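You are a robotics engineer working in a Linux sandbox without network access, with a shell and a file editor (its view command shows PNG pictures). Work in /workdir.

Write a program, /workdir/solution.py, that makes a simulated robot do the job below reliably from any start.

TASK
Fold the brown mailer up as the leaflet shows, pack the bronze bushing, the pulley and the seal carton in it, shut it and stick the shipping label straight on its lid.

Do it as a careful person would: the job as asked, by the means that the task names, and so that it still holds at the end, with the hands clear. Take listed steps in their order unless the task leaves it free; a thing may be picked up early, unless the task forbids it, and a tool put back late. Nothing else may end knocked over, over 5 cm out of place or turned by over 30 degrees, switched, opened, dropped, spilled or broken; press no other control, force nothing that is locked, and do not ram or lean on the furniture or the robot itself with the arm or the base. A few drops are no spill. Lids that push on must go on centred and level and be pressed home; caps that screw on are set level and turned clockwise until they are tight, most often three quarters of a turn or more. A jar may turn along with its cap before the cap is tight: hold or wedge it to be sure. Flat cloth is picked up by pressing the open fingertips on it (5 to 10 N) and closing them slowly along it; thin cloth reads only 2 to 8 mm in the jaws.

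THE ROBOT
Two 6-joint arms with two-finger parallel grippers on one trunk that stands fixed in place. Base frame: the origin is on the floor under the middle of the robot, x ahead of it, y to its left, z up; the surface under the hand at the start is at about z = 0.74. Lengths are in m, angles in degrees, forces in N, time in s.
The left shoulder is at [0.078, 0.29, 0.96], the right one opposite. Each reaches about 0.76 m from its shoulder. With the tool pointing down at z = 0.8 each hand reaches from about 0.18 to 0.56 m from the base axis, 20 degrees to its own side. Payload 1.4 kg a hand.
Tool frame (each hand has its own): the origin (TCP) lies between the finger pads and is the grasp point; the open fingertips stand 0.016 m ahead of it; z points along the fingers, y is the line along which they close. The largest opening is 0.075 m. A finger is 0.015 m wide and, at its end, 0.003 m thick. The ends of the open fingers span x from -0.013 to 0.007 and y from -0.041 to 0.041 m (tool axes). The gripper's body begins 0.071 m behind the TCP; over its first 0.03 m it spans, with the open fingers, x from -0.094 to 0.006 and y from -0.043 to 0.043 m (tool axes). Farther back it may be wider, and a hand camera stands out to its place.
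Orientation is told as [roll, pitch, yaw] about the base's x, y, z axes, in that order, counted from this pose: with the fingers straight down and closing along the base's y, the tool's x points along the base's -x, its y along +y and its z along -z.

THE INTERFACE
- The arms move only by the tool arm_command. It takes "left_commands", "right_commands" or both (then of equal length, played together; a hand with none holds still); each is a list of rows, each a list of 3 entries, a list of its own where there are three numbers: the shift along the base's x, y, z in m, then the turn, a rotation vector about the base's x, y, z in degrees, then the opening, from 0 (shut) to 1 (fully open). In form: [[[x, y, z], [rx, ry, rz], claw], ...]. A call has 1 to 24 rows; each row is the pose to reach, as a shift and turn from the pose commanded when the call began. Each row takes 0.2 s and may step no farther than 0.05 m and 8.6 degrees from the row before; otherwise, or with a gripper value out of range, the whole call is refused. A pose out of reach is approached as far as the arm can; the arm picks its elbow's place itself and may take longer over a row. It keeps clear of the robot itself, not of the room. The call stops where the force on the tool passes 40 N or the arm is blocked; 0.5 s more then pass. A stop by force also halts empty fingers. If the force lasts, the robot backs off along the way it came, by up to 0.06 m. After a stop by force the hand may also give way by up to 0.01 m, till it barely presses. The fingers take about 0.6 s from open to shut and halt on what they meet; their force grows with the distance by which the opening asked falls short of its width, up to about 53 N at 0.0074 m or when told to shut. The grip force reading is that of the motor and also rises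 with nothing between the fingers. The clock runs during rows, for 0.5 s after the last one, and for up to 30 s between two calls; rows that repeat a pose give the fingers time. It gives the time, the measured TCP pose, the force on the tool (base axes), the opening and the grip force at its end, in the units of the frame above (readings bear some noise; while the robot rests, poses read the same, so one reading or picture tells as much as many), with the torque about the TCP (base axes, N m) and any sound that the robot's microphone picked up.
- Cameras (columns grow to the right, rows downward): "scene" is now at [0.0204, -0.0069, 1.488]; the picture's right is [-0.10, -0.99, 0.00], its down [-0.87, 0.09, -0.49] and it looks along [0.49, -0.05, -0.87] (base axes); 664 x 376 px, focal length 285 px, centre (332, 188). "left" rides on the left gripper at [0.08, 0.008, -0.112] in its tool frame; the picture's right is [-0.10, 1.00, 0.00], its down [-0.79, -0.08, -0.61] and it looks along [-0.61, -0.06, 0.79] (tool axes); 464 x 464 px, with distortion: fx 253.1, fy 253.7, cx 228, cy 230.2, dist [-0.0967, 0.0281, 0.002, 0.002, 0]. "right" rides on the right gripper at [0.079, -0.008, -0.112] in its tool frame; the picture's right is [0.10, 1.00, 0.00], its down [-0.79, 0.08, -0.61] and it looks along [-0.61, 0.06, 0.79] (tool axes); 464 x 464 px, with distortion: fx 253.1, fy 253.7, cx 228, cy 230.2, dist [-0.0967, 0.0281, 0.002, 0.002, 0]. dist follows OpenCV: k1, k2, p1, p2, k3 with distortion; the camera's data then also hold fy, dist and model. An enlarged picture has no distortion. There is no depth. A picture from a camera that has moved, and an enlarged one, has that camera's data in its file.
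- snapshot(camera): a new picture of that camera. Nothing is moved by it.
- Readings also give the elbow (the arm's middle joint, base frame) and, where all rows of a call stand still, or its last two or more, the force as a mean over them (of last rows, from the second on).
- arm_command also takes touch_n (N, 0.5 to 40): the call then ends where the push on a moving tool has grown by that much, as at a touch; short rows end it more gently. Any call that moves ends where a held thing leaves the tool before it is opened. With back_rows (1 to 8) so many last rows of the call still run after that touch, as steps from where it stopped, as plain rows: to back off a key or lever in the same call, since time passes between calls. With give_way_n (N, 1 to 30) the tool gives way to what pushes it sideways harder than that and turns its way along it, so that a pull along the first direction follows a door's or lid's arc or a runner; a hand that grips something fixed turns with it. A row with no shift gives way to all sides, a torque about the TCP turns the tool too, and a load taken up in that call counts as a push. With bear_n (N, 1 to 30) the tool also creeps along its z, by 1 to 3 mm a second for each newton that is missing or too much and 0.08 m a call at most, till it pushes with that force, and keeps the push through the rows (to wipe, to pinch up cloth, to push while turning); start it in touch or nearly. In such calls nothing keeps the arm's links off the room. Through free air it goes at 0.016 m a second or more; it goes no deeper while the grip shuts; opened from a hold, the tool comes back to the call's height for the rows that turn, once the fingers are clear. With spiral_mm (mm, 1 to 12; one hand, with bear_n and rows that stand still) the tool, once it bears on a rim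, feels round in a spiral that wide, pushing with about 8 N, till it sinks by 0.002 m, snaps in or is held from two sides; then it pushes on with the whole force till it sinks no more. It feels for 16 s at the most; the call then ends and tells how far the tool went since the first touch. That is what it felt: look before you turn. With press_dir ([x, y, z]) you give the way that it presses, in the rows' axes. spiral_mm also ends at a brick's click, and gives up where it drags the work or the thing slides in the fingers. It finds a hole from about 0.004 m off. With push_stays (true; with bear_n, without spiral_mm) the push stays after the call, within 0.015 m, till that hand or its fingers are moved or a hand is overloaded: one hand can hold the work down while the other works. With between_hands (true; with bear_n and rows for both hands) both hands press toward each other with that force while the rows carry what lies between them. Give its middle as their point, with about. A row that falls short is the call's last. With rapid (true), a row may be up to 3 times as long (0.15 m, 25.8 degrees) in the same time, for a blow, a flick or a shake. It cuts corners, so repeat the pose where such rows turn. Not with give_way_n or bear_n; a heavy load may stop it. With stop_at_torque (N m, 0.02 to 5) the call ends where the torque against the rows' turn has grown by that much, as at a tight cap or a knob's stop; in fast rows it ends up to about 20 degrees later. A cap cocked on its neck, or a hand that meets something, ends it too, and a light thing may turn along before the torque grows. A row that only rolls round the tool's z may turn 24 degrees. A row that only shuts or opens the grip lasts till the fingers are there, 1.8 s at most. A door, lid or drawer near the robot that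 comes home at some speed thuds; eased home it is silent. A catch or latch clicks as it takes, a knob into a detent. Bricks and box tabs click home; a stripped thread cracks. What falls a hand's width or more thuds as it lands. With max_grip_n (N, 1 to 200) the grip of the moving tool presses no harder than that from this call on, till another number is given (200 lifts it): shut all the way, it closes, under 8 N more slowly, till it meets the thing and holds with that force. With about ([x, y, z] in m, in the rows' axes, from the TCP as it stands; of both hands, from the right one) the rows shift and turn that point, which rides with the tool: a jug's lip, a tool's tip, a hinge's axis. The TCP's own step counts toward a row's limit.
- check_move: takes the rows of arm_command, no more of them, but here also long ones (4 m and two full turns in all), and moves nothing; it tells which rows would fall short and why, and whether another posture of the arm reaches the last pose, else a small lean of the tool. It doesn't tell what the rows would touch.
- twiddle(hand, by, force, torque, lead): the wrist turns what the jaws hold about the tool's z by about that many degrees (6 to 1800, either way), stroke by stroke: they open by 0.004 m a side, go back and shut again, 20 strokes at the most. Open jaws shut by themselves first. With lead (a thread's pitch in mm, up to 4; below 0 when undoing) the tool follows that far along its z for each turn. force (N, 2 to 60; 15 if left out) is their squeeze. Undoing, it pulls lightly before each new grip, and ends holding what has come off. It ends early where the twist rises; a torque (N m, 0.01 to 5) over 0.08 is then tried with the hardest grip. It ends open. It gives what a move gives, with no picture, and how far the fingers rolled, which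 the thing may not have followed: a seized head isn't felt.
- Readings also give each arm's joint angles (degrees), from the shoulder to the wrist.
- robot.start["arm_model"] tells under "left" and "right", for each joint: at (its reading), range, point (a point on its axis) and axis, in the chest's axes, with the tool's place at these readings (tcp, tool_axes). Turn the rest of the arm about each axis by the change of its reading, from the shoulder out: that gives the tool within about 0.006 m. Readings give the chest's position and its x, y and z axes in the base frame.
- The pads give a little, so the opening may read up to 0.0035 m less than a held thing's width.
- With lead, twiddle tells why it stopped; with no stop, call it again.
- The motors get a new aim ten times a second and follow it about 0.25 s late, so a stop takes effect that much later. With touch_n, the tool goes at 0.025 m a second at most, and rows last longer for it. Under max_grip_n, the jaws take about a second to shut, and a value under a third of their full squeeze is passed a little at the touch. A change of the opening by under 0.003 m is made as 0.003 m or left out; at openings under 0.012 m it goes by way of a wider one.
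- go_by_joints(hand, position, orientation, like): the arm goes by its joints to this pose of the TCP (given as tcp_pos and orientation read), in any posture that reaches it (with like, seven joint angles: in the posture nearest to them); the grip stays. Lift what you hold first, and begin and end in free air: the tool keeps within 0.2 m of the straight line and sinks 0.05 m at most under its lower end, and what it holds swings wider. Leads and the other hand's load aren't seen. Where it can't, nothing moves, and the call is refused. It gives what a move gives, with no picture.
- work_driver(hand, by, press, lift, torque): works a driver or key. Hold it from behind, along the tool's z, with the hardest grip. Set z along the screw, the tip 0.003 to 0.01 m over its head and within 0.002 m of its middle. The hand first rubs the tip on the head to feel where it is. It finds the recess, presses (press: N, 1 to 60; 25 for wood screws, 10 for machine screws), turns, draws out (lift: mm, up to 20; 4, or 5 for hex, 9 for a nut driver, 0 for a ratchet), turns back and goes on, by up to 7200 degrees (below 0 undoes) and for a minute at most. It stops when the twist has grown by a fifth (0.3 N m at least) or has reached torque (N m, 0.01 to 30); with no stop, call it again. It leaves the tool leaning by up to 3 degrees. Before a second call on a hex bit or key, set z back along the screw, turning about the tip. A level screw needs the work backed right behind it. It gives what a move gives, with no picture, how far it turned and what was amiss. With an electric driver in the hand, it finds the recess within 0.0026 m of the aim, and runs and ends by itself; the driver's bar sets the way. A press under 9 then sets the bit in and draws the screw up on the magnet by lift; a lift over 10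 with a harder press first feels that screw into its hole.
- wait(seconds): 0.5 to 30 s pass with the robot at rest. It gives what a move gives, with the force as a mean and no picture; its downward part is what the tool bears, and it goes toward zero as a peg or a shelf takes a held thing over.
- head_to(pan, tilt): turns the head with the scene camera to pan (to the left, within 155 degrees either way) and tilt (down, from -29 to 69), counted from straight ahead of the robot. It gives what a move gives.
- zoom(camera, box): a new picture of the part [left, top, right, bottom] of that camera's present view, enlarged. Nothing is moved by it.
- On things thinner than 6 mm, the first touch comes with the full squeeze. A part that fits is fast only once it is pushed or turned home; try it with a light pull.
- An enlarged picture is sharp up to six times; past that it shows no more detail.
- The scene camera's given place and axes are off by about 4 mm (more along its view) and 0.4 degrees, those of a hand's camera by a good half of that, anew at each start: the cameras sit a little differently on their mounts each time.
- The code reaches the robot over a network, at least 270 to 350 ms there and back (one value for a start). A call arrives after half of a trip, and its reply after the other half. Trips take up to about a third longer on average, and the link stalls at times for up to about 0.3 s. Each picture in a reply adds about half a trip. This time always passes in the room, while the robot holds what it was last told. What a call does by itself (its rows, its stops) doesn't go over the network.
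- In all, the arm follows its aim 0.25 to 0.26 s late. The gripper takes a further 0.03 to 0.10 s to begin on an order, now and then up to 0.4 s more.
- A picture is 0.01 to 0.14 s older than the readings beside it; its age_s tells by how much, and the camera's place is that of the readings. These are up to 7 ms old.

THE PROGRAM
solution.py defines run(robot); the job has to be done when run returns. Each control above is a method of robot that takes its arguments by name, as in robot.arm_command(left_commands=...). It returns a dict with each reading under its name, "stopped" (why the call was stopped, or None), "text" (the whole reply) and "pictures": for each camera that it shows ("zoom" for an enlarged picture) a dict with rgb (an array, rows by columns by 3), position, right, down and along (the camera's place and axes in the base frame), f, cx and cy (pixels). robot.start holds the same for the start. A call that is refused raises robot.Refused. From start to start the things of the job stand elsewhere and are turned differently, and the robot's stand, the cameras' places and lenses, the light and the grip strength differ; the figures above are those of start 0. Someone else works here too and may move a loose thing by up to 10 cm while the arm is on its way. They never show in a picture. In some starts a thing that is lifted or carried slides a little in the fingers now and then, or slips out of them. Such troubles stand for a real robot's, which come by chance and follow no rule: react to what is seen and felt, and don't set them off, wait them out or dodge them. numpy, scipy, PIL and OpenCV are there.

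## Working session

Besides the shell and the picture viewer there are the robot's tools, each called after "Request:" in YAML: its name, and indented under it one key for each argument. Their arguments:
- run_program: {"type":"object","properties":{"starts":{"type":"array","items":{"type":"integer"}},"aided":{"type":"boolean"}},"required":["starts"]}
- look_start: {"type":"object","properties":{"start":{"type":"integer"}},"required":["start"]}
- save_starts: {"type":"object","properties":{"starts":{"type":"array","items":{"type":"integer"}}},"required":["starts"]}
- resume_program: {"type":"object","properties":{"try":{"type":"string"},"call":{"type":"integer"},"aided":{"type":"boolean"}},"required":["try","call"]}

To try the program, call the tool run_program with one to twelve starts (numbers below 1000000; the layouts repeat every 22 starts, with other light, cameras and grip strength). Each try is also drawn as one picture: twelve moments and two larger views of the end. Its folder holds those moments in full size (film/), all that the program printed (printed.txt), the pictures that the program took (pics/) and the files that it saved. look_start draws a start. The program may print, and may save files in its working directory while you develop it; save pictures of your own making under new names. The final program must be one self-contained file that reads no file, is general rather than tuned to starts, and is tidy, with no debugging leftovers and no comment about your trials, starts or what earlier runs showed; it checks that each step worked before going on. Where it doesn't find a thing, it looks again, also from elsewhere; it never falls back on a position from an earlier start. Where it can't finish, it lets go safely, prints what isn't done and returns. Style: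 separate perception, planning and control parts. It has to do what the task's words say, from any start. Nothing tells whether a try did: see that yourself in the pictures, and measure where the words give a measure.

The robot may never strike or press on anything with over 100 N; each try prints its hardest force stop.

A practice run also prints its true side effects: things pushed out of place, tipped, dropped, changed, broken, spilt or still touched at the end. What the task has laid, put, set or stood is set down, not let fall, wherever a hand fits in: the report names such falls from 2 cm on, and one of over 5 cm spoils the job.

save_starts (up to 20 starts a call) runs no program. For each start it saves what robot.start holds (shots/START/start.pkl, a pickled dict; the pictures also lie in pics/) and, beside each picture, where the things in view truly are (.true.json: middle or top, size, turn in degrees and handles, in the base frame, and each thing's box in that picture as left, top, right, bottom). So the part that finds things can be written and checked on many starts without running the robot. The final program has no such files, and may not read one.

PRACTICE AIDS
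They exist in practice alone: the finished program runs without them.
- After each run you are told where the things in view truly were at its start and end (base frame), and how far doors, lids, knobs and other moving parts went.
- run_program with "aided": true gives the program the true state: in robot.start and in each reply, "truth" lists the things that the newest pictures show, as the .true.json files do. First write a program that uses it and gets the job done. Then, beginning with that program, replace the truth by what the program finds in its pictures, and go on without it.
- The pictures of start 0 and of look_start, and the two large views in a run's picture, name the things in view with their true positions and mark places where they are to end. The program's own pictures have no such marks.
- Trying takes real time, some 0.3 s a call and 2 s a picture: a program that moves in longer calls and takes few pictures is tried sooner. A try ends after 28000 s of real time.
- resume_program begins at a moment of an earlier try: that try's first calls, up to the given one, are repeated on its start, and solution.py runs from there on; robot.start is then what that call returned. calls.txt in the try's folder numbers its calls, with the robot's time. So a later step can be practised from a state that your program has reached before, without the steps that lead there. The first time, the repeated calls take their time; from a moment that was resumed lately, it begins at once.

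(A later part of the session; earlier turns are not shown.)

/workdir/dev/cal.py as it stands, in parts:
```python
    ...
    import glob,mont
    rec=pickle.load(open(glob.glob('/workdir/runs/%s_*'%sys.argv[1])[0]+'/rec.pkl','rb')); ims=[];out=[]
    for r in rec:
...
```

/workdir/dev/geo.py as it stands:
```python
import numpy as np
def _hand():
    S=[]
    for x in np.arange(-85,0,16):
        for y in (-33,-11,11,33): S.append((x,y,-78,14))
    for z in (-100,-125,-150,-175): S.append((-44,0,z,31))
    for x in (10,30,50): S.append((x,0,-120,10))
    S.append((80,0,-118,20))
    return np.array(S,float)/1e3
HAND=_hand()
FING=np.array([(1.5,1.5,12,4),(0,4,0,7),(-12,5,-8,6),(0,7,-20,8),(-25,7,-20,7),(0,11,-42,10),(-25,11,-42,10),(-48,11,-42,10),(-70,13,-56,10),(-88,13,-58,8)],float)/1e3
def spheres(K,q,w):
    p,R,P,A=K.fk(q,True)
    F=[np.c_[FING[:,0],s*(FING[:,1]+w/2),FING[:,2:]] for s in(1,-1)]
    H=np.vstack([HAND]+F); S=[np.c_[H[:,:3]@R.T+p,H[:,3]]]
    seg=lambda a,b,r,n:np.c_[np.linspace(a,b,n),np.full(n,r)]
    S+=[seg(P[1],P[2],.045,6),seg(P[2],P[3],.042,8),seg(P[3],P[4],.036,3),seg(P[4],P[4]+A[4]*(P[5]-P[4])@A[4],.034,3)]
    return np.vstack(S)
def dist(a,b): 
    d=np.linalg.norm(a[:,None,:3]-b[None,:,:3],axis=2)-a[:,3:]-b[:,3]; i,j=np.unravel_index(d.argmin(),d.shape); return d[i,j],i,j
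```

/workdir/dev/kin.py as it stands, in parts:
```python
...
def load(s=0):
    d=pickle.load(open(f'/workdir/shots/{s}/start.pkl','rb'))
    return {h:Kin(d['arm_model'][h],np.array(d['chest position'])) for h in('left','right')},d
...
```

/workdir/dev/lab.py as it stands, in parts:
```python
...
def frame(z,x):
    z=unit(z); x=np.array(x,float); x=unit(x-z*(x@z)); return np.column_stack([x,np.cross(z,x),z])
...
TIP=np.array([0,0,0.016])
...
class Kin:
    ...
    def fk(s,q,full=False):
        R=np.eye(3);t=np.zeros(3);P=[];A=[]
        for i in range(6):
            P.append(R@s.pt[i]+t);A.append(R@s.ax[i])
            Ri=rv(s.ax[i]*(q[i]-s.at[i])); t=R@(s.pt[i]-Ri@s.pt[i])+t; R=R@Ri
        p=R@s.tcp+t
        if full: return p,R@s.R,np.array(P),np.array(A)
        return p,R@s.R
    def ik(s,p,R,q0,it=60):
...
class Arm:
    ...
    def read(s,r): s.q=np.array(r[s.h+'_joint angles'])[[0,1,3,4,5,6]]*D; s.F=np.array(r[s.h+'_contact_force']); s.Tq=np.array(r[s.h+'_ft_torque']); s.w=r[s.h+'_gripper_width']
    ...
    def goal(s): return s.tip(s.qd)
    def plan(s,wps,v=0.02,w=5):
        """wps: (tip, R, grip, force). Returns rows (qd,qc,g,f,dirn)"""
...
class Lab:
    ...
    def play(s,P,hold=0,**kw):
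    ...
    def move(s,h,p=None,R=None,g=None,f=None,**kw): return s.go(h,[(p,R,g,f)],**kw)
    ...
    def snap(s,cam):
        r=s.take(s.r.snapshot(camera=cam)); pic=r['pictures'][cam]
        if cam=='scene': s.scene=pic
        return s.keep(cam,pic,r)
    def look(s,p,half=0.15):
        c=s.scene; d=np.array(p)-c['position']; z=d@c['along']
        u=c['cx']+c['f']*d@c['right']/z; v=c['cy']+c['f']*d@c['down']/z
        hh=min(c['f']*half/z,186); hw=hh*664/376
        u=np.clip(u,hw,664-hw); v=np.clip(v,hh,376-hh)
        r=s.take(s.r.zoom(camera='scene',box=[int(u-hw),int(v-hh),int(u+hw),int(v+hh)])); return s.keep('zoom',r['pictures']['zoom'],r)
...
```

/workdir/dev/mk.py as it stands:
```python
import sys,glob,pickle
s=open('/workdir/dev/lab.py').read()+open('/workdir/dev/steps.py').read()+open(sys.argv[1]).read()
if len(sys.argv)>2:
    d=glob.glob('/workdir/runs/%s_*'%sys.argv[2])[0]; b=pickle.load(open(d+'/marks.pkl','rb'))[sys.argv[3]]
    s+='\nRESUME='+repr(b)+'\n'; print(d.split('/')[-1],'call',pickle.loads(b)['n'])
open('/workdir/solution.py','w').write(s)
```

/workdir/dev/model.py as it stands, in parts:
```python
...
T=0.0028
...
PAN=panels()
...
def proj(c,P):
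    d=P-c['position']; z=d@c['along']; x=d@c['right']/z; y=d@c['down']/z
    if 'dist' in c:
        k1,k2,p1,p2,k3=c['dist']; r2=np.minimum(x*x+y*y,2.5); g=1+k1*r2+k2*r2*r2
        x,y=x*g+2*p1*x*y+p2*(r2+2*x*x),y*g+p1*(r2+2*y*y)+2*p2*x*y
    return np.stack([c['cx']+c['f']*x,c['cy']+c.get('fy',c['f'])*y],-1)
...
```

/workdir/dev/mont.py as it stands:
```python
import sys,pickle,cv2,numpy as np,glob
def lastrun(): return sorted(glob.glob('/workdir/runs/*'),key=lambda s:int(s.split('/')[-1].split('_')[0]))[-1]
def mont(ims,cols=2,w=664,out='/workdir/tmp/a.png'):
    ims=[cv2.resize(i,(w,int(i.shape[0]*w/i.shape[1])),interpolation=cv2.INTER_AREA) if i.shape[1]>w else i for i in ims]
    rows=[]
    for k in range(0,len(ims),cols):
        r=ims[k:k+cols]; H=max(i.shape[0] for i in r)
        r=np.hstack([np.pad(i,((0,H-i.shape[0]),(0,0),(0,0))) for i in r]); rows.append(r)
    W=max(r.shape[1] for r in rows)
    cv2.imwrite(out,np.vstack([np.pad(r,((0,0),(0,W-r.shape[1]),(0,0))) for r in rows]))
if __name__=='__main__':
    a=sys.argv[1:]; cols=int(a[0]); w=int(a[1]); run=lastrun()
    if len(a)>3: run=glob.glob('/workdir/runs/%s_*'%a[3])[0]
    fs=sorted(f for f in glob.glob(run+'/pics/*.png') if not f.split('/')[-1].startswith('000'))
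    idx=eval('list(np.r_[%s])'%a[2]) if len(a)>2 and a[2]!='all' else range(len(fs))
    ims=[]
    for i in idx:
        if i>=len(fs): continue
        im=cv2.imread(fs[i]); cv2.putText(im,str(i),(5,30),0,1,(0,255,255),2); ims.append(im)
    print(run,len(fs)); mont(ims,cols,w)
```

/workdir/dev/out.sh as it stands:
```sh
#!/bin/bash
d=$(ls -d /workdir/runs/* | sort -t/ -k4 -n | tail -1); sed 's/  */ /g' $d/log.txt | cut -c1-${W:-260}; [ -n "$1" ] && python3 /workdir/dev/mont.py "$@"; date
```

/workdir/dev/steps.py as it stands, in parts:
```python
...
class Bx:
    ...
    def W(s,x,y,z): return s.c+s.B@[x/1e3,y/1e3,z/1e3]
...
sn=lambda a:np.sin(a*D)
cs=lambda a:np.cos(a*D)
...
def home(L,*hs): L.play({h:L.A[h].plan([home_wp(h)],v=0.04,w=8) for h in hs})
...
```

View /workdir/tmp/a.png

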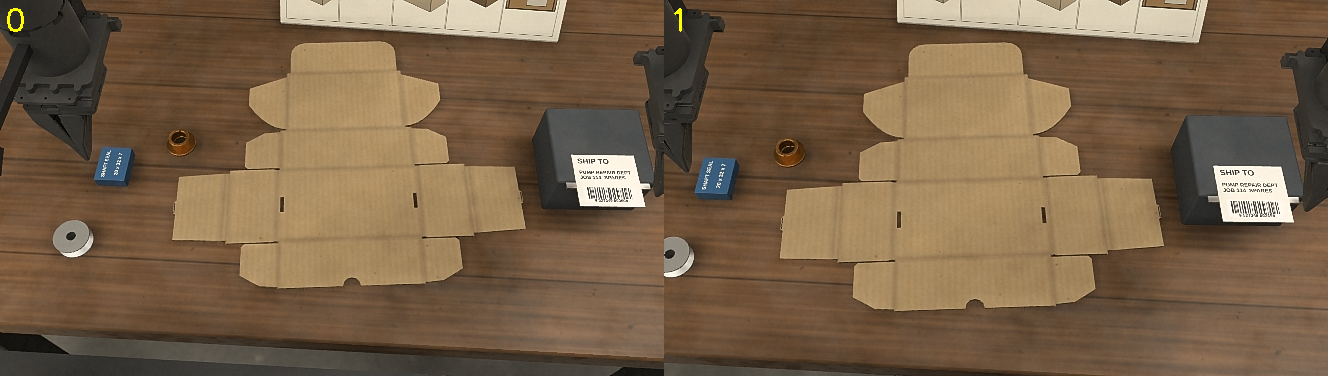

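```bash
cd /workdir
cat > tmp/col.py <<'E'
import sys,json,glob,pickle;sys.path.insert(0,'/workdir/dev')
from model import *
np.set_printoptions(suppress=True,precision=2,linewidth=200)
for st in range(22):
    T_={}
    for f in glob.glob(f'/workdir/shots/{st}/pics/*.true.json'):
        d=json.load(open(f))
        for t in (d if isinstance(d,list) else d['things']): T_[t['name']]=t
    S=pickle.load(open(f'/workdir/shots/{st}/start.pkl','rb')); c=S['pictures']['scene']; m=T_['brown mailer']
    B=Rot.from_euler('z',m['yaw'],degrees=True).as_matrix(); M=np.zeros(c['rgb'].shape[:2],np.uint8)
    for p in PAN.values(): cv2.fillPoly(M,[np.round(proj(c,np.c_[p['poly'],np.zeros(len(p['poly']))]@B.T+m['centre'])).astype(np.int32)],1)
    rgb=c['rgb'].astype(float); ok=(rgb[...,0]-rgb[...,2])/(rgb[...,0]+5)>0.2
    a=(cv2.erode(M,np.ones((7,7)))>0)&ok; b=(cv2.dilate(M,np.ones((31,31)))>0)&~(cv2.dilate(M,np.ones((9,9)))>0)&ok
    gr=rgb[...,1]/(rgb[...,0]+1)
    print(st,np.median(rgb[a],0),np.median(rgb[b],0),'g/r',np.percentile(gr[a],[5,50,95]),np.percentile(gr[b],[5,50,95]),round(c['f']),np.round(c['position'],2),S.get('head pan, tilt'))
E
python3 tmp/col.py
```

```text
0 [194. 155. 111.] [123.  89.  65.] g/r [0.78 0.8  0.81] [0.68 0.72 0.8 ] 285 [ 0.02 -0.01  1.49] [-5.9, 60.5]
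1 [173. 156. 121.] [109.  89.  69.] g/r [0.88 0.9  0.92] [0.77 0.82 0.88] 225 [0.02 0.01 1.49] [7.6, 56.5]
2 [170. 144. 109.] [100.  75.  55.] g/r [0.83 0.84 0.86] [0.69 0.74 0.82] 293 [0.02 0.01 1.49] [5.1, 61.6]
3 [157. 138. 106.] [94. 74. 57.] g/r [0.86 0.88 0.89] [0.75 0.79 0.87] 247 [ 0.02 -0.    1.49] [-1.2, 62.6]
4 [213. 184. 134.] [132. 104.  75.] g/r [0.85 0.86 0.88] [0.74 0.77 0.85] 294 [0.02 0.02 1.49] [14.9, 60.2]
5 [159. 139. 109.] [95. 76. 59.] g/r [0.86 0.87 0.88] [0.74 0.78 0.85] 259 [0.02 0.01 1.49] [10.5, 58.2]
6 [160. 138. 103.] [96. 75. 56.] g/r [0.85 0.86 0.87] [0.75 0.78 0.83] 298 [0.03 0.   1.5 ] [1.3, 54.3]
7 [186. 156. 113.] [105.  79.  56.] g/r [0.82 0.84 0.85] [0.72 0.75 0.83] 295 [ 0.02 -0.    1.49] [-3.7, 61.1]
8 [170. 140.  98.] [101.  75.  52.] g/r [0.81 0.82 0.84] [0.69 0.74 0.81] 301 [0.02 0.   1.49] [3.0, 61.6]
9 [161. 151. 124.] [97. 81. 65.] g/r [0.9  0.93 0.94] [0.78 0.83 0.88] 297 [0.02 0.   1.49] [3.1, 59.5]
10 [178. 151. 112.] [108.  82.  60.] g/r [0.83 0.84 0.86] [0.72 0.75 0.82] 283 [0.02 0.01 1.49] [10.8, 58.6]
11 [184. 160. 121.] [108.  85.  63.] g/r [0.86 0.87 0.88] [0.75 0.78 0.86] 280 [ 0.02 -0.01  1.49] [-7.0, 56.5]
12 [168. 150. 123.] [101.  81.  66.] g/r [0.87 0.89 0.91] [0.76 0.8  0.85] 313 [ 0.02 -0.02  1.49] [-15.4, 62.9]
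13 [181. 156. 121.] [113.  87.  68.] g/r [0.85 0.86 0.86] [0.74 0.77 0.83] 234 [0.04 0.01 1.51] [7.7, 44.8]
14 [195. 170. 133.] [123.  97.  74.] g/r [0.86 0.87 0.88] [0.75 0.78 0.83] 288 [0.02 0.   1.49] [3.0, 56.7]
15 [183. 159. 118.] [109.  87.  64.] g/r [0.86 0.87 0.88] [0.74 0.78 0.84] 253 [ 0.02 -0.01  1.49] [-10.4, 58.5]
16 [166. 144. 103.] [98. 77. 55.] g/r [0.84 0.86 0.87] [0.74 0.78 0.85] 256 [ 0.03 -0.02  1.5 ] [-14.7, 54.0]
17 [177. 144. 104.] [108.  78.  55.] g/r [0.78 0.81 0.83] [0.68 0.72 0.82] 227 [0.02 0.02 1.49] [16.3, 56.0]
18 [175. 158. 123.] [107.  87.  67.] g/r [0.89 0.9  0.91] [0.77 0.81 0.86] 296 [0.02 0.01 1.49] [4.8, 56.7]
19 [186. 166. 130.] [113.  92.  72.] g/r [0.87 0.89 0.91] [0.77 0.81 0.87] 228 [0.02 0.01 1.49] [5.5, 58.3]
20 [178. 154. 119.] [106.  82.  62.] g/r [0.85 0.86 0.87] [0.73 0.76 0.82] 291 [ 0.02 -0.    1.49] [-0.4, 59.2]
21 [173. 148. 110.] [109.  84.  64.] g/r [0.81 0.85 0.86] [0.74 0.79 0.88] 224 [ 0.01 -0.01  1.48] [-12.9, 68.6]
```

```bash
cd /workdir && cat > dev/e10.py <<'E'
def exp(L):
    home(L,'left','right'); L.look([0.42,0.03,0.74],0.25); b=Bx(L); rng=np.random.default_rng(1)
    for h,s in(('left',1),('right',-1)):
        A=L.A[h]; n=0
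        while n<22:
            az=rng.uniform(-180,180); el=rng.uniform(30,90); bk=np.array([cs(el)*cs(az),cs(el)*sn(az),sn(el)])
            R=frame(-bk,rng.normal(size=3)); look=R@[-0.61,0,0.79]
            if look[2]>-0.6: continue
            tgt=b.W(rng.uniform(-60,60),rng.uniform(-30,80),0); p=tgt-look*rng.uniform(0.17,0.26)-R@[0.08,0,-0.128]
            if p[2]<0.78 or s*p[1]<-0.08 or (p[2]<0.86 and p[1]<-0.1): continue
            q,e=A.K.ik(p-R@TIP,R,A.qd)
            if e>1e-3 or (np.minimum(q-A.K.rng[:,0],A.K.rng[:,1]-q)<6*D).any(): continue
            try: P=A.plan([(A.goal()[0]+Z*0.04,None,0,None),(p+Z*0.04,R,0,None),(p,R,0,None)],v=0.035,w=7)
            except ValueError: continue
            o=L.A['left' if h=='right' else 'right']
            S=[spheres(A.K,r[0],0) for r in P]
            if min(dist(x,spheres(o.K,o.q,0))[0] for x in S)<0.05 or min((x[:,2]-x[:,3]).min() for x in S)<0.775: continue
            L.play({h:P},hold=3); L.snap(h); n+=1
        L.move(h,A.goal()[0]+Z*0.05); home(L,h)
E
cat dev/geo.py >> dev/e10.py; python3 dev/mk.py dev/e10.py
```

```text
(no output)
```

Request:
run_program:
  starts: [8,13,14]
  aided: true

```text
start 8: the program ran to its end; ended at 91 s after 42 calls; force stops 0; side effects: none; picture: runs/022_start8/film.png
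truly, at the start (base frame, m): brown mailer middle [0.4, 0.042, 0.741], turned -87.0 degrees; bronze bushing middle [0.482, 0.263, 0.749], turned 91.0 degrees; brown mailer inside top [0.404, 0.042, 0.743], turned -87.0 degrees; pulley middle [0.33, 0.369, 0.748], turned -67.0 degrees; seal carton middle [0.436, 0.342, 0.748], turned 1.0 degrees; shipping label middle [0.414, -0.281, 0.815], turned -88.0 degrees; brown mailer left inner wall middle [0.388, 0.235, 0.741], turned to -0.0 degrees (shut 90.0, open 0.0); brown mailer left wall top middle [0.39, 0.201, 0.741], turned to -0.0 degrees (shut 90.0, open 0.0); brown mailer left front ear middle [0.312, 0.149, 0.741], turned to -0.0 degrees (shut 90.0, open 0.0); brown mailer left outer wall middle [0.392, 0.166, 0.741], turned to -0.0 degrees (shut 90.0, open 0.0); brown mailer right front ear middle [0.325, -0.076, 0.741], turned to -0.0 degrees (shut 90.0, open 0.0); brown mailer front wall middle [0.317, 0.037, 0.741], turned to 0.0 degrees (shut 90.0, open 0.0); brown mailer right outer wall middle [0.407, -0.083, 0.741], turned to -0.0 degrees (shut 90.0, open 0.0); brown mailer left back ear middle [0.475, 0.159, 0.741], turned to 0.0 degrees (shut 90.0, open 0.0); brown mailer right wall top middle [0.409, -0.118, 0.741], turned to -0.0 degrees (shut 90.0, open 0.0); brown mailer right inner wall middle [0.411, -0.152, 0.741], turned to -0.0 degrees (shut 90.0, open 0.0)
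truly, at the end (base frame, m): brown mailer middle [0.4, 0.042, 0.741], turned -87.0 degrees; bronze bushing middle [0.482, 0.263, 0.749], turned 91.0 degrees; brown mailer inside top [0.404, 0.042, 0.743], turned -87.0 degrees; pulley middle [0.33, 0.369, 0.748], turned -67.0 degrees; seal carton middle [0.436, 0.342, 0.748], turned 1.0 degrees; shipping label middle [0.414, -0.281, 0.815], turned -88.0 degrees; brown mailer left front ear middle [0.312, 0.149, 0.741], turned to -0.0 degrees (shut 90.0, open 0.0); brown mailer left outer wall middle [0.392, 0.166, 0.741], turned to -0.0 degrees (shut 90.0, open 0.0); brown mailer left wall top middle [0.39, 0.201, 0.741], turned to -0.0 degrees (shut 90.0, open 0.0); brown mailer front wall middle [0.317, 0.037, 0.741], turned to 0.0 degrees (shut 90.0, open 0.0); brown mailer left inner wall middle [0.388, 0.235, 0.741], turned to -0.0 degrees (shut 90.0, open 0.0); brown mailer left back ear middle [0.475, 0.159, 0.741], turned to 0.0 degrees (shut 90.0, open 0.0); brown mailer back wall middle [0.483, 0.046, 0.741], turned to -0.0 degrees (shut 90.0, open 0.0); brown mailer right front ear middle [0.325, -0.076, 0.741], turned to -0.0 degrees (shut 90.0, open 0.0); label feeder middle [0.461, -0.28, 0.777], turned -88.0 degrees; brown mailer left lid wing middle [0.558, 0.156, 0.741], turned to 0.0 degrees (shut 90.0, open 0.0)
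truly, parts that move: brown mailer left inner wall turns from 90 (shut) to 0 (open) degrees: -0 at the start, -0 to -0 on the way, -0 at the end; brown mailer left wall top turns from 90 (shut) to 0 (open) degrees: -0 at the start, -0 to -0 on the way, -0 at the end; brown mailer left front ear turns from 90 (shut) to 0 (open) degrees: -0 at the start, -0 to -0 on the way, -0 at the end; brown mailer left outer wall turns from 90 (shut) to 0 (open) degrees: -0 at the start, -0 to -0 on the way, -0 at the end; brown mailer right front ear turns from 90 (shut) to 0 (open) degrees: -0 at the start, -0 to -0 on the way, -0 at the end; brown mailer front wall turns from 90 (shut) to 0 (open) degrees: 0 at the start, 0 to 0 on the way, 0 at the end; brown mailer right outer wall turns from 90 (shut) to 0 (open) degrees: -0 at the start, -0 to -0 on the way, -0 at the end; brown mailer left back ear turns from 90 (shut) to 0 (open) degrees: 0 at the start, 0 to 0 on the way, 0 at the end

start 13: the program ran to its end; ended at 203 s after 89 calls; force stops 0; side effects: none; picture: runs/022_start13/film.png
truly, at the start (base frame, m): brown mailer middle [0.472, -0.017, 0.741], turned -102.0 degrees; bronze bushing middle [0.622, 0.335, 0.749], turned 112.0 degrees; brown mailer inside top [0.476, -0.018, 0.743], turned -102.0 degrees; pulley middle [0.439, 0.241, 0.748], turned 146.0 degrees; seal carton middle [0.596, 0.231, 0.748], turned -82.0 degrees; shipping label middle [0.499, -0.423, 0.815], turned -94.0 degrees; label feeder middle [0.547, -0.426, 0.777], turned -94.0 degrees; brown mailer right inner wall middle [0.43, -0.206, 0.741], turned to -0.0 degrees (shut 90.0, open 0.0); brown mailer right wall top middle [0.438, -0.173, 0.741],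 turned to -0.0 degrees (shut 90.0, open 0.0); brown mailer right front ear middle [0.368, -0.109, 0.741], turned to -0.0 degrees (shut 90.0, open 0.0); brown mailer right outer wall middle [0.445, -0.139, 0.741], turned to -0.0 degrees (shut 90.0, open 0.0)
truly, at the end (base frame, m): brown mailer middle [0.472, -0.017, 0.741], turned -102.0 degrees; bronze bushing middle [0.622, 0.335, 0.749], turned 112.0 degrees; brown mailer inside top [0.476, -0.018, 0.743], turned -102.0 degrees; pulley middle [0.439, 0.241, 0.748], turned 146.0 degrees; seal carton middle [0.596, 0.231, 0.748], turned -82.0 degrees; brown mailer left front ear middle [0.417, 0.111, 0.741], turned to -0.0 degrees (shut 90.0, open 0.0); brown mailer left outer wall middle [0.499, 0.105, 0.741], turned to -0.0 degrees (shut 90.0, open 0.0); brown mailer front wall middle [0.391, 0.001, 0.741], turned to 0.0 degrees (shut 90.0, open 0.0); brown mailer left wall top middle [0.507, 0.139, 0.741], turned to -0.0 degrees (shut 90.0, open 0.0); brown mailer left back ear middle [0.576, 0.075, 0.741], turned to 0.0 degrees (shut 90.0, open 0.0); brown mailer left inner wall middle [0.514, 0.172, 0.741], turned to -0.0 degrees (shut 90.0, open 0.0); brown mailer back wall middle [0.553, -0.035, 0.741], turned to -0.0 degrees (shut 90.0, open 0.0); brown mailer right front ear middle [0.368, -0.109, 0.741], turned to -0.0 degrees (shut 90.0, open 0.0); brown mailer right outer wall middle [0.445, -0.139, 0.741], turned to -0.0 degrees (shut 90.0, open 0.0); brown mailer left lid wing middle [0.655, 0.05, 0.741], turned to 0.0 degrees (shut 90.0, open 0.0); brown mailer lid middle [0.633, -0.052, 0.741], turned to -0.0 degrees (shut 90.0, open 0.0)
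truly, parts that move: brown mailer right inner wall turns from 90 (shut) to 0 (open) degrees: -0 at the start, -0 to -0 on the way, -0 at the end; brown mailer right wall top turns from 90 (shut) to 0 (open) degrees: -0 at the start, -0 to -0 on the way, -0 at the end; brown mailer right front ear turns from 90 (shut) to 0 (open) degrees: -0 at the start, -0 to -0 on the way, -0 at the end; brown mailer right outer wall turns from 90 (shut) to 0 (open) degrees: -0 at the start, -0 to -0 on the way, -0 at the end; brown mailer left front ear turns from 90 (shut) to 0 (open) degrees: -0 at the start, -0 to -0 on the way, -0 at the end; brown mailer left inner wall turns from 90 (shut) to 0 (open) degrees: -0 at the start, -0 to -0 on the way, -0 at the end; brown mailer left wall top turns from 90 (shut) to 0 (open) degrees: -0 at the start, -0 to -0 on the way, -0 at the end; brown mailer right back ear turns from 90 (shut) to 0 (open) degrees: 0 at the start, 0 to 0 on the way, 0 at the end

start 14: the program ran to its end; ended at 218 s after 97 calls; force stops 0; side effects: none; picture: runs/022_start14/film.png
truly, at the start (base frame, m): brown mailer middle [0.425, -0.04, 0.741], turned -87.0 degrees; bronze bushing middle [0.616, 0.253, 0.749], turned 130.0 degrees; brown mailer inside top [0.429, -0.04, 0.743], turned -87.0 degrees; pulley middle [0.391, 0.333, 0.748], turned -80.0 degrees; seal carton middle [0.477, 0.256, 0.748], turned 62.0 degrees; shipping label middle [0.513, -0.358, 0.815], turned -93.0 degrees; brown mailer right inner wall middle [0.435, -0.234, 0.741], turned to -0.0 degrees (shut 90.0, open 0.0); label feeder middle [0.561, -0.361, 0.777], turned -93.0 degrees; brown mailer right wall top middle [0.433, -0.2, 0.741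], turned to -0.0 degrees (shut 90.0, open 0.0); brown mailer right front ear middle [0.349, -0.157, 0.741], turned to -0.0 degrees (shut 90.0, open 0.0); brown mailer right outer wall middle [0.431, -0.165, 0.741], turned to -0.0 degrees (shut 90.0, open 0.0)
truly, at the end (base frame, m): brown mailer middle [0.425, -0.04, 0.741], turned -87.0 degrees; bronze bushing middle [0.616, 0.253, 0.749], turned 130.0 degrees; brown mailer inside top [0.429, -0.04, 0.743], turned -87.0 degrees; pulley middle [0.391, 0.333, 0.748], turned -80.0 degrees; seal carton middle [0.477, 0.256, 0.748], turned 62.0 degrees; shipping label middle [0.513, -0.358, 0.815], turned -93.0 degrees; brown mailer right inner wall middle [0.435, -0.234, 0.741], turned to -0.0 degrees (shut 90.0, open 0.0); brown mailer right front ear middle [0.349, -0.157, 0.741], turned to -0.0 degrees (shut 90.0, open 0.0); brown mailer right wall top middle [0.433, -0.2, 0.741], turned to -0.0 degrees (shut 90.0, open 0.0); brown mailer right outer wall middle [0.431, -0.165, 0.741], turned to -0.0 degrees (shut 90.0, open 0.0); brown mailer left inner wall middle [0.414, 0.153, 0.741], turned to -0.0 degrees (shut 90.0, open 0.0); brown mailer left wall top middle [0.416, 0.12, 0.741], turned to -0.0 degrees (shut 90.0, open 0.0); brown mailer left front ear middle [0.337, 0.068, 0.741], turned to -0.0 degrees (shut 90.0, open 0.0); brown mailer left outer wall middle [0.418, 0.085, 0.741], turned to -0.0 degrees (shut 90.0, open 0.0); brown mailer right back ear middle [0.512, -0.148, 0.741], turned to 0.0 degrees (shut 90.0, open 0.0); label feeder middle [0.561, -0.361, 0.777], turned -93.0 degrees
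truly, parts that move: brown mailer right inner wall turns from 90 (shut) to 0 (open) degrees: -0 at the start, -0 to -0 on the way, -0 at the end; brown mailer right wall top turns from 90 (shut) to 0 (open) degrees: -0 at the start, -0 to -0 on the way, -0 at the end; brown mailer right front ear turns from 90 (shut) to 0 (open) degrees: -0 at the start, -0 to -0 on the way, -0 at the end; brown mailer right outer wall turns from 90 (shut) to 0 (open) degrees: -0 at the start, -0 to -0 on the way, -0 at the end; brown mailer left inner wall turns from 90 (shut) to 0 (open) degrees: -0 at the start, -0 to -0 on the way, -0 at the end; brown mailer left wall top turns from 90 (shut) to 0 (open) degrees: -0 at the start, -0 to -0 on the way, -0 at the end; brown mailer left front ear turns from 90 (shut) to 0 (open) degrees: -0 at the start, -0 to -0 on the way, -0 at the end; brown mailer left outer wall turns from 90 (shut) to 0 (open) degrees: -0 at the start, -0 to -0 on the way, -0 at the end
```

```bash
cd /workdir && ls runs | tail -3; cat runs/02[234]*/log.txt; dev/out.sh 6 220 1:25
```

```text
022_start13
022_start14
022_start8
Traceback (most recent call last):
  File "solution.py", line 140, in run
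    try: exp(L)
         ~~~^^^
  File "solution.py", line 201, in exp
    L.play({h:P},hold=3); L.snap(h); n+=1
    ~~~~~~^^^^^^^^^^^^^^
  File "solution.py", line 87, in play
    r=s.take(s.r.arm_command(**a,**kw))
             ~~~~~~~~~~~~~~~^^^^^^^^^^
Refused: row 3 steps farther than a row can; nothing moved

Traceback (most recent call last):
  File "solution.py", line 140, in run
    try: exp(L)
         ~~~^^^
  File "solution.py", line 201, in exp
    L.play({h:P},hold=3); L.snap(h); n+=1
    ~~~~~~^^^^^^^^^^^^^^
  File "solution.py", line 87, in play
    r=s.take(s.r.arm_command(**a,**kw))
             ~~~~~~~~~~~~~~~^^^^^^^^^^
Refused: row 3 steps farther than a row can; nothing moved

Traceback (most recent call last):
 File "solution.py", line 140, in run
 try: exp(L)
 ~~~^^^
 File "solution.py", line 201, in exp
 L.play({h:P},hold=3); L.snap(h); n+=1
 ~~~~~~^^^^^^^^^^^^^^
 File "solution.py", line 87, in play
 r=s.take(s.r.arm_command(**a,**kw))
 ~~~~~~~~~~~~~~~^^^^^^^^^^
Refused: row 3 steps farther than a row can; nothing moved

/workdir/runs/022_start14 45
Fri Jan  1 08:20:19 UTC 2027
```

View /workdir/tmp/a.png

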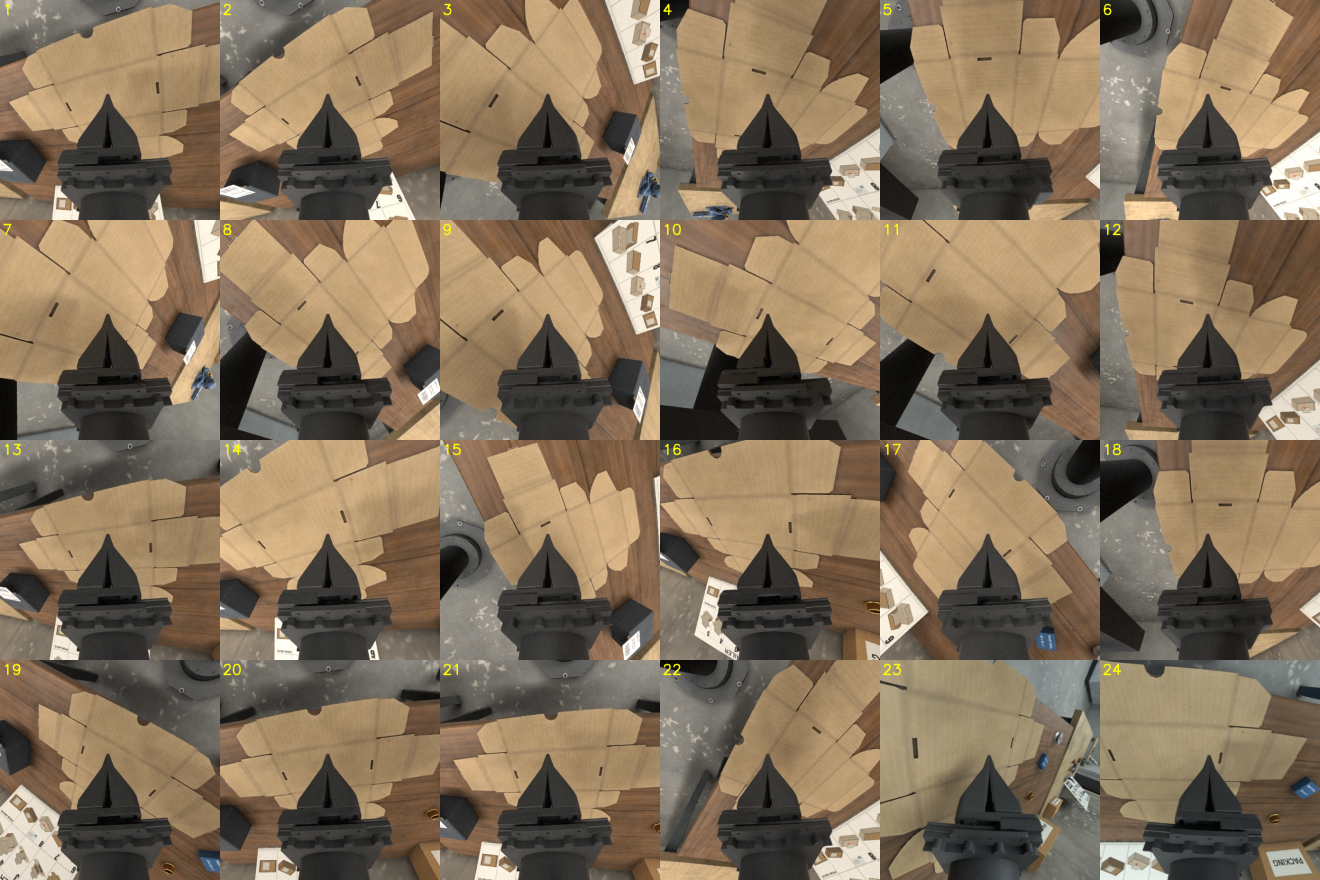

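```bash
cd /workdir && sed -i "s#'/workdir/runs/%s_\*'%sys.argv\[1\]#'/workdir/runs/%s*'%sys.argv[1]#" dev/cal.py && for r in 022_start8 022_start13 022_start14; do python3 dev/cal.py $r > tmp/cal_$r.txt & done; wait; awk '{print $(NF-1),$NF}' tmp/cal_022_start14.txt | tr '\n' ';'
cat > dev/cal3.py <<'E'
import sys,os;sys.path.insert(0,'/workdir/dev');os.chdir('/workdir/tmp')
from lab import *
np.set_printoptions(suppress=True,precision=2,linewidth=220)
K={h:Kin(h) for h in HANDS}
def sk(v): return np.array([[0,-v[2],v[1]],[v[2],0,-v[0]],[-v[1],v[0],0]])
def tau(pp,RR,P,Ax):
    ms=[(1,(P[1]+P[2])/2,1.3),(2,(P[2]+P[3])/2,1.0),(3,P[4],0.45),(4,P[5],0.35),(5,pp-0.09*RR[:,2]-0.04*RR[:,0],0.7)]
    return np.array([sum(Ax[j]@np.cross(c-P[j],[0,0,-9.81*m]) for i,c,m in ms if i>=j) for j in range(6)])
for run in sys.argv[1:]:
  out=pickle.load(open('/workdir/tmp/cal_%s.pkl'%run,'rb'))
  for h in HANDS:
    o=[x for x in out if x[0]==h and x[6]<0.5 and x[5]>80]
    if len(o)<10: continue
    for use in ('jb','jcb','jcgb','jcgpb','jcgpsb'):
        A=[];b=[]
        for _,q,p,R,x,n,e in o:
            q=q*D; pp,RR,P,Ax=K[h].fk(q,True); t=tau(pp,RR,P,Ax)
            J=np.vstack([Ax.T,np.cross(Ax,pp-P).T]); cols=[J*2]
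            if 'c' in use: cols.append(np.vstack([R,-sk(-R@[0.08,0,-0.112])@R])*0.3); cols.append(np.vstack([0*R,R])*0.15)
            if 'g' in use: cols.append((J*t)[:,1:5]*0.3)
            if 'p' in use: cols.append((J*np.tanh(t/0.05))[:,3:5]*0.3)
            if 's' in use: cols.append(J*(q-K[h].at)*0.3)
            cols.append(np.c_[np.r_[0,0,1,np.cross([0,0,1],p-[.43,0,0])]*.3,np.eye(6)[:,3:5]*0.02])
            W=np.array([0.2]*3+[1]*3)[:,None]
            A.append(W*np.hstack(cols)); b.append(W[:,0]*x)
        A=np.vstack(A);b=np.concatenate(b); s=np.linalg.solve(A.T@A+(0.0007/0.02)**2*np.eye(A.shape[1]),A.T@b); r=(b-A@s).reshape(-1,6)
        print(run[-2:],h[0],len(o),use,'res deg',np.degrees(r[:,:3].std(0)/0.2),'mm',1000*r[:,3:].std(0))
        if use in('jcgpb',): print('    off',s[:6]*2/D,'cam',s[6:9]*.3/D,s[9:12]*150,'g',s[12:16]*.3/D,'p',s[16:18]*.3/D,s[18:]*[.3/D,20,20])
E
python3 dev/cal3.py 022_start8 022_start13 022_start14
```

```text
186 0.02;261 0.24;206 0.1;199 0.24;132 0.23;208 0.2;168 0.22;247 0.04;209 0.13;211 0.21;91 0.22;185 0.24;202 0.04;201 0.02;262 0.23;248 0.01;211 0.02;135 0.23;224 0.21;202 0.03;197 0.02;196 0.17;144 0.23;143 0.23;231 0.23;97 0.03;232 0.07;119 0.21;201 0.24;184 0.03;156 0.03;265 0.24;271 0.23;148 0.22;189 0.02;195 0.21;266 0.24;81 0.2;259 0.24;151 0.03;226 0.23;154 0.04;191 0.23;190 0.07;t8 l 17 jb res deg [0.27 0.2  0.24] mm [2.58 1.23 1.93]
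t8 l 17 jcb res deg [0.18 0.15 0.23] mm [0.79 1.41 1.22]
t8 l 17 jcgb res deg [0.16 0.17 0.21] mm [0.67 1.15 0.76]
t8 l 17 jcgpb res deg [0.21 0.15 0.2 ] mm [0.65 1.04 0.69]
    off [ 1.   -3.31  2.55 -3.7   0.55 -2.18] cam [-0.53  0.02  0.16] [ 0.62 -4.01  0.34] g [ 0.16 -0.03  0.29  0.45] p [0.05 0.33] [ 0.59 -1.37  0.99]
t8 l 17 jcgpsb res deg [0.16 0.14 0.23] mm [0.4  0.71 0.56]
13 l 21 jb res deg [0.16 0.12 0.2 ] mm [1.32 2.26 0.64]
13 l 21 jcb res deg [0.13 0.1  0.2 ] mm [1.43 1.42 0.33]
13 l 21 jcgb res deg [0.16 0.14 0.21] mm [1.13 1.26 0.46]
13 l 21 jcgpb res deg [0.16 0.13 0.2 ] mm [1.12 1.26 0.47]
    off [-0.94  0.7  -1.82  3.55  0.41 -0.35] cam [-0.08  0.07  0.05] [ 0.58 -1.58  3.25] g [ 0.03 -0.06  0.75  0.05] p [0.09 0.09] [-0.38  2.1  -1.62]
13 l 21 jcgpsb res deg [0.11 0.09 0.22] mm [0.81 1.07 0.55]
13 r 16 jb res deg [0.17 0.13 0.17] mm [2.36 1.6  2.18]
13 r 16 jcb res deg [0.15 0.17 0.19] mm [2.01 1.68 1.93]
13 r 16 jcgb res deg [0.16 0.28 0.17] mm [1.43 1.62 1.37]
13 r 16 jcgpb res deg [0.15 0.28 0.17] mm [1.36 1.64 1.37]
    off [ 1.03 -4.14  2.69 -5.74  0.43 -0.15] cam [-0.05  0.11 -0.04] [-0.89  1.24 -0.52] g [ 0.14  0.37 -0.22  0.49] p [-0.21  0.21] [-0.7  -1.88 -1.37]
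13 r 16 jcgpsb res deg [0.13 0.17 0.2 ] mm [1.19 1.47 1.16]
14 l 22 jb res deg [0.09 0.1  0.26] mm [1.6  1.23 1.25]
14 l 22 jcb res deg [0.09 0.11 0.25] mm [0.77 0.87 0.83]
14 l 22 jcgb res deg [0.08 0.12 0.24] mm [0.68 0.81 0.52]
14 l 22 jcgpb res deg [0.08 0.11 0.24] mm [0.69 0.8  0.52]
    off [ 0.78 -1.79  1.79 -0.27  1.91 -3.42] cam [-0.09  0.18  0.06] [ 2.49  0.64 -2.96] g [ 0.12 -0.34  0.46  0.03] p [0.04 0.1 ] [ 0.42  0.44 -0.45]
14 l 22 jcgpsb res deg [0.09 0.1  0.22] mm [0.66 0.72 0.52]
14 r 22 jb res deg [0.18 0.16 0.24] mm [1.63 1.65 1.42]
14 r 22 jcb res deg [0.11 0.13 0.2 ] mm [1.41 0.84 0.99]
14 r 22 jcgb res deg [0.12 0.21 0.19] mm [1.08 0.79 0.6 ]
14 r 22 jcgpb res deg [0.12 0.2  0.19] mm [1.07 0.8  0.59]
    off [ 0.88 -2.74  2.01 -4.03  0.9   1.24] cam [0.17 0.19 0.04] [ 2.72 -0.22 -2.05] g [ 0.1   0.22 -0.04  0.21] p [-0.01  0.1 ] [-0.78 -1.95 -1.41]
14 r 22 jcgpsb res deg [0.11 0.16 0.19] mm [0.7  0.71 0.66]
```

```bash
cd /workdir && cat > tmp/fr.py <<'E'
import sys,os;sys.path.insert(0,'/workdir/dev');os.chdir('/workdir/tmp')
from lab import *
exec(open('/workdir/dev/cal3.py').read().split('for run in')[0].split('np.set_print')[1].split('\n',1)[1])
np.set_printoptions(suppress=True,precision=2,linewidth=220)
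for run in ('022_start8','022_start13','022_start14'):
    M=pickle.load(open('/workdir/runs/%s/marks.pkl'%run,'rb')); M={int(k):pickle.loads(v) for k,v in M.items()}
    for h in HANDS:
        X=[];prev=None
        for k in sorted(M):
            a=M[k]['A'][h]
            if prev is not None and np.abs(a['qc']-prev).max()>0.05 and (k+1) not in M: X.append((a['qc']-a['q'],a['dirn'],tau(*K[h].fk(a['q'],True))))
            prev=a['qc']
        if len(X)<8: continue
        E,S,Tq=map(np.array,zip(*X)); s=''
        for j in range(6):
            m=np.abs(S[:,j])>0.99; A=np.c_[S[m,j],np.ones(m.sum())]
            if j in(1,2,3,4): A=np.c_[A,Tq[m,j]-Tq[m,j].mean()*(j<3),S[m,j]*(abs(Tq[m,j])-abs(Tq[m,j]).mean())]
            c=np.linalg.lstsq(A,E[m,j]/D,rcond=None)[0]; s+=' J%d %s sd%.2f'%(j+1,c,np.std(E[m,j]/D-A@c))
        print(run[-2:],h[0],len(X),s)
E
python3 tmp/fr.py
```

```text
t8 l 14  J1 [0.11 0.08] sd0.11 J2 [0.44 0.44 0.08 0.08] sd0.15 J3 [0.28 0.28 0.05 0.05] sd0.22 J4 [ 0.35 -0.35  0.02  0.1 ] sd0.30 J5 [ 0.64  0.11 -0.91  0.15] sd0.10 J6 [0.59 0.07] sd0.17
13 l 19  J1 [ 0.21 -0.03] sd0.09 J2 [0.53 0.53 0.01 0.01] sd0.23 J3 [0.26 0.26 0.08 0.08] sd0.37 J4 [ 0.13 -0.13 -0.79 -0.57] sd0.28 J5 [ 0.63 -0.04 -0.57  0.73] sd0.12 J6 [0.65 0.09] sd0.15
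13 r 15  J1 [ 0.18 -0.06] sd0.06 J2 [0.49 0.52 0.08 0.04] sd0.23 J3 [0.18 0.18 0.54 0.54] sd0.37 J4 [ 0.18 -0.18 -0.17  0.1 ] sd0.33 J5 [ 0.57  0.07 -0.27  0.57] sd0.16 J6 [ 0.56 -0.01] sd0.17
14 l 21  J1 [ 0.21 -0.04] sd0.17 J2 [0.53 0.53 0.05 0.05] sd0.17 J3 [ 0.21  0.21 -0.03 -0.03] sd0.30 J4 [ 0.19 -0.19 -0.32  0.24] sd0.25 J5 [ 0.58  0.06 -0.42  0.5 ] sd0.11 J6 [ 0.42 -0.02] sd0.15
14 r 23  J1 [ 0.21 -0.02] sd0.14 J2 [ 0.5   0.46  0.11 -0.03] sd0.28 J3 [0.18 0.18 0.13 0.13] sd0.46 J4 [ 0.85  0.32 -0.27  0.54] sd0.27 J5 [ 0.65  0.01 -0.27  0.7 ] sd0.09 J6 [ 0.7  -0.07] sd0.44
```

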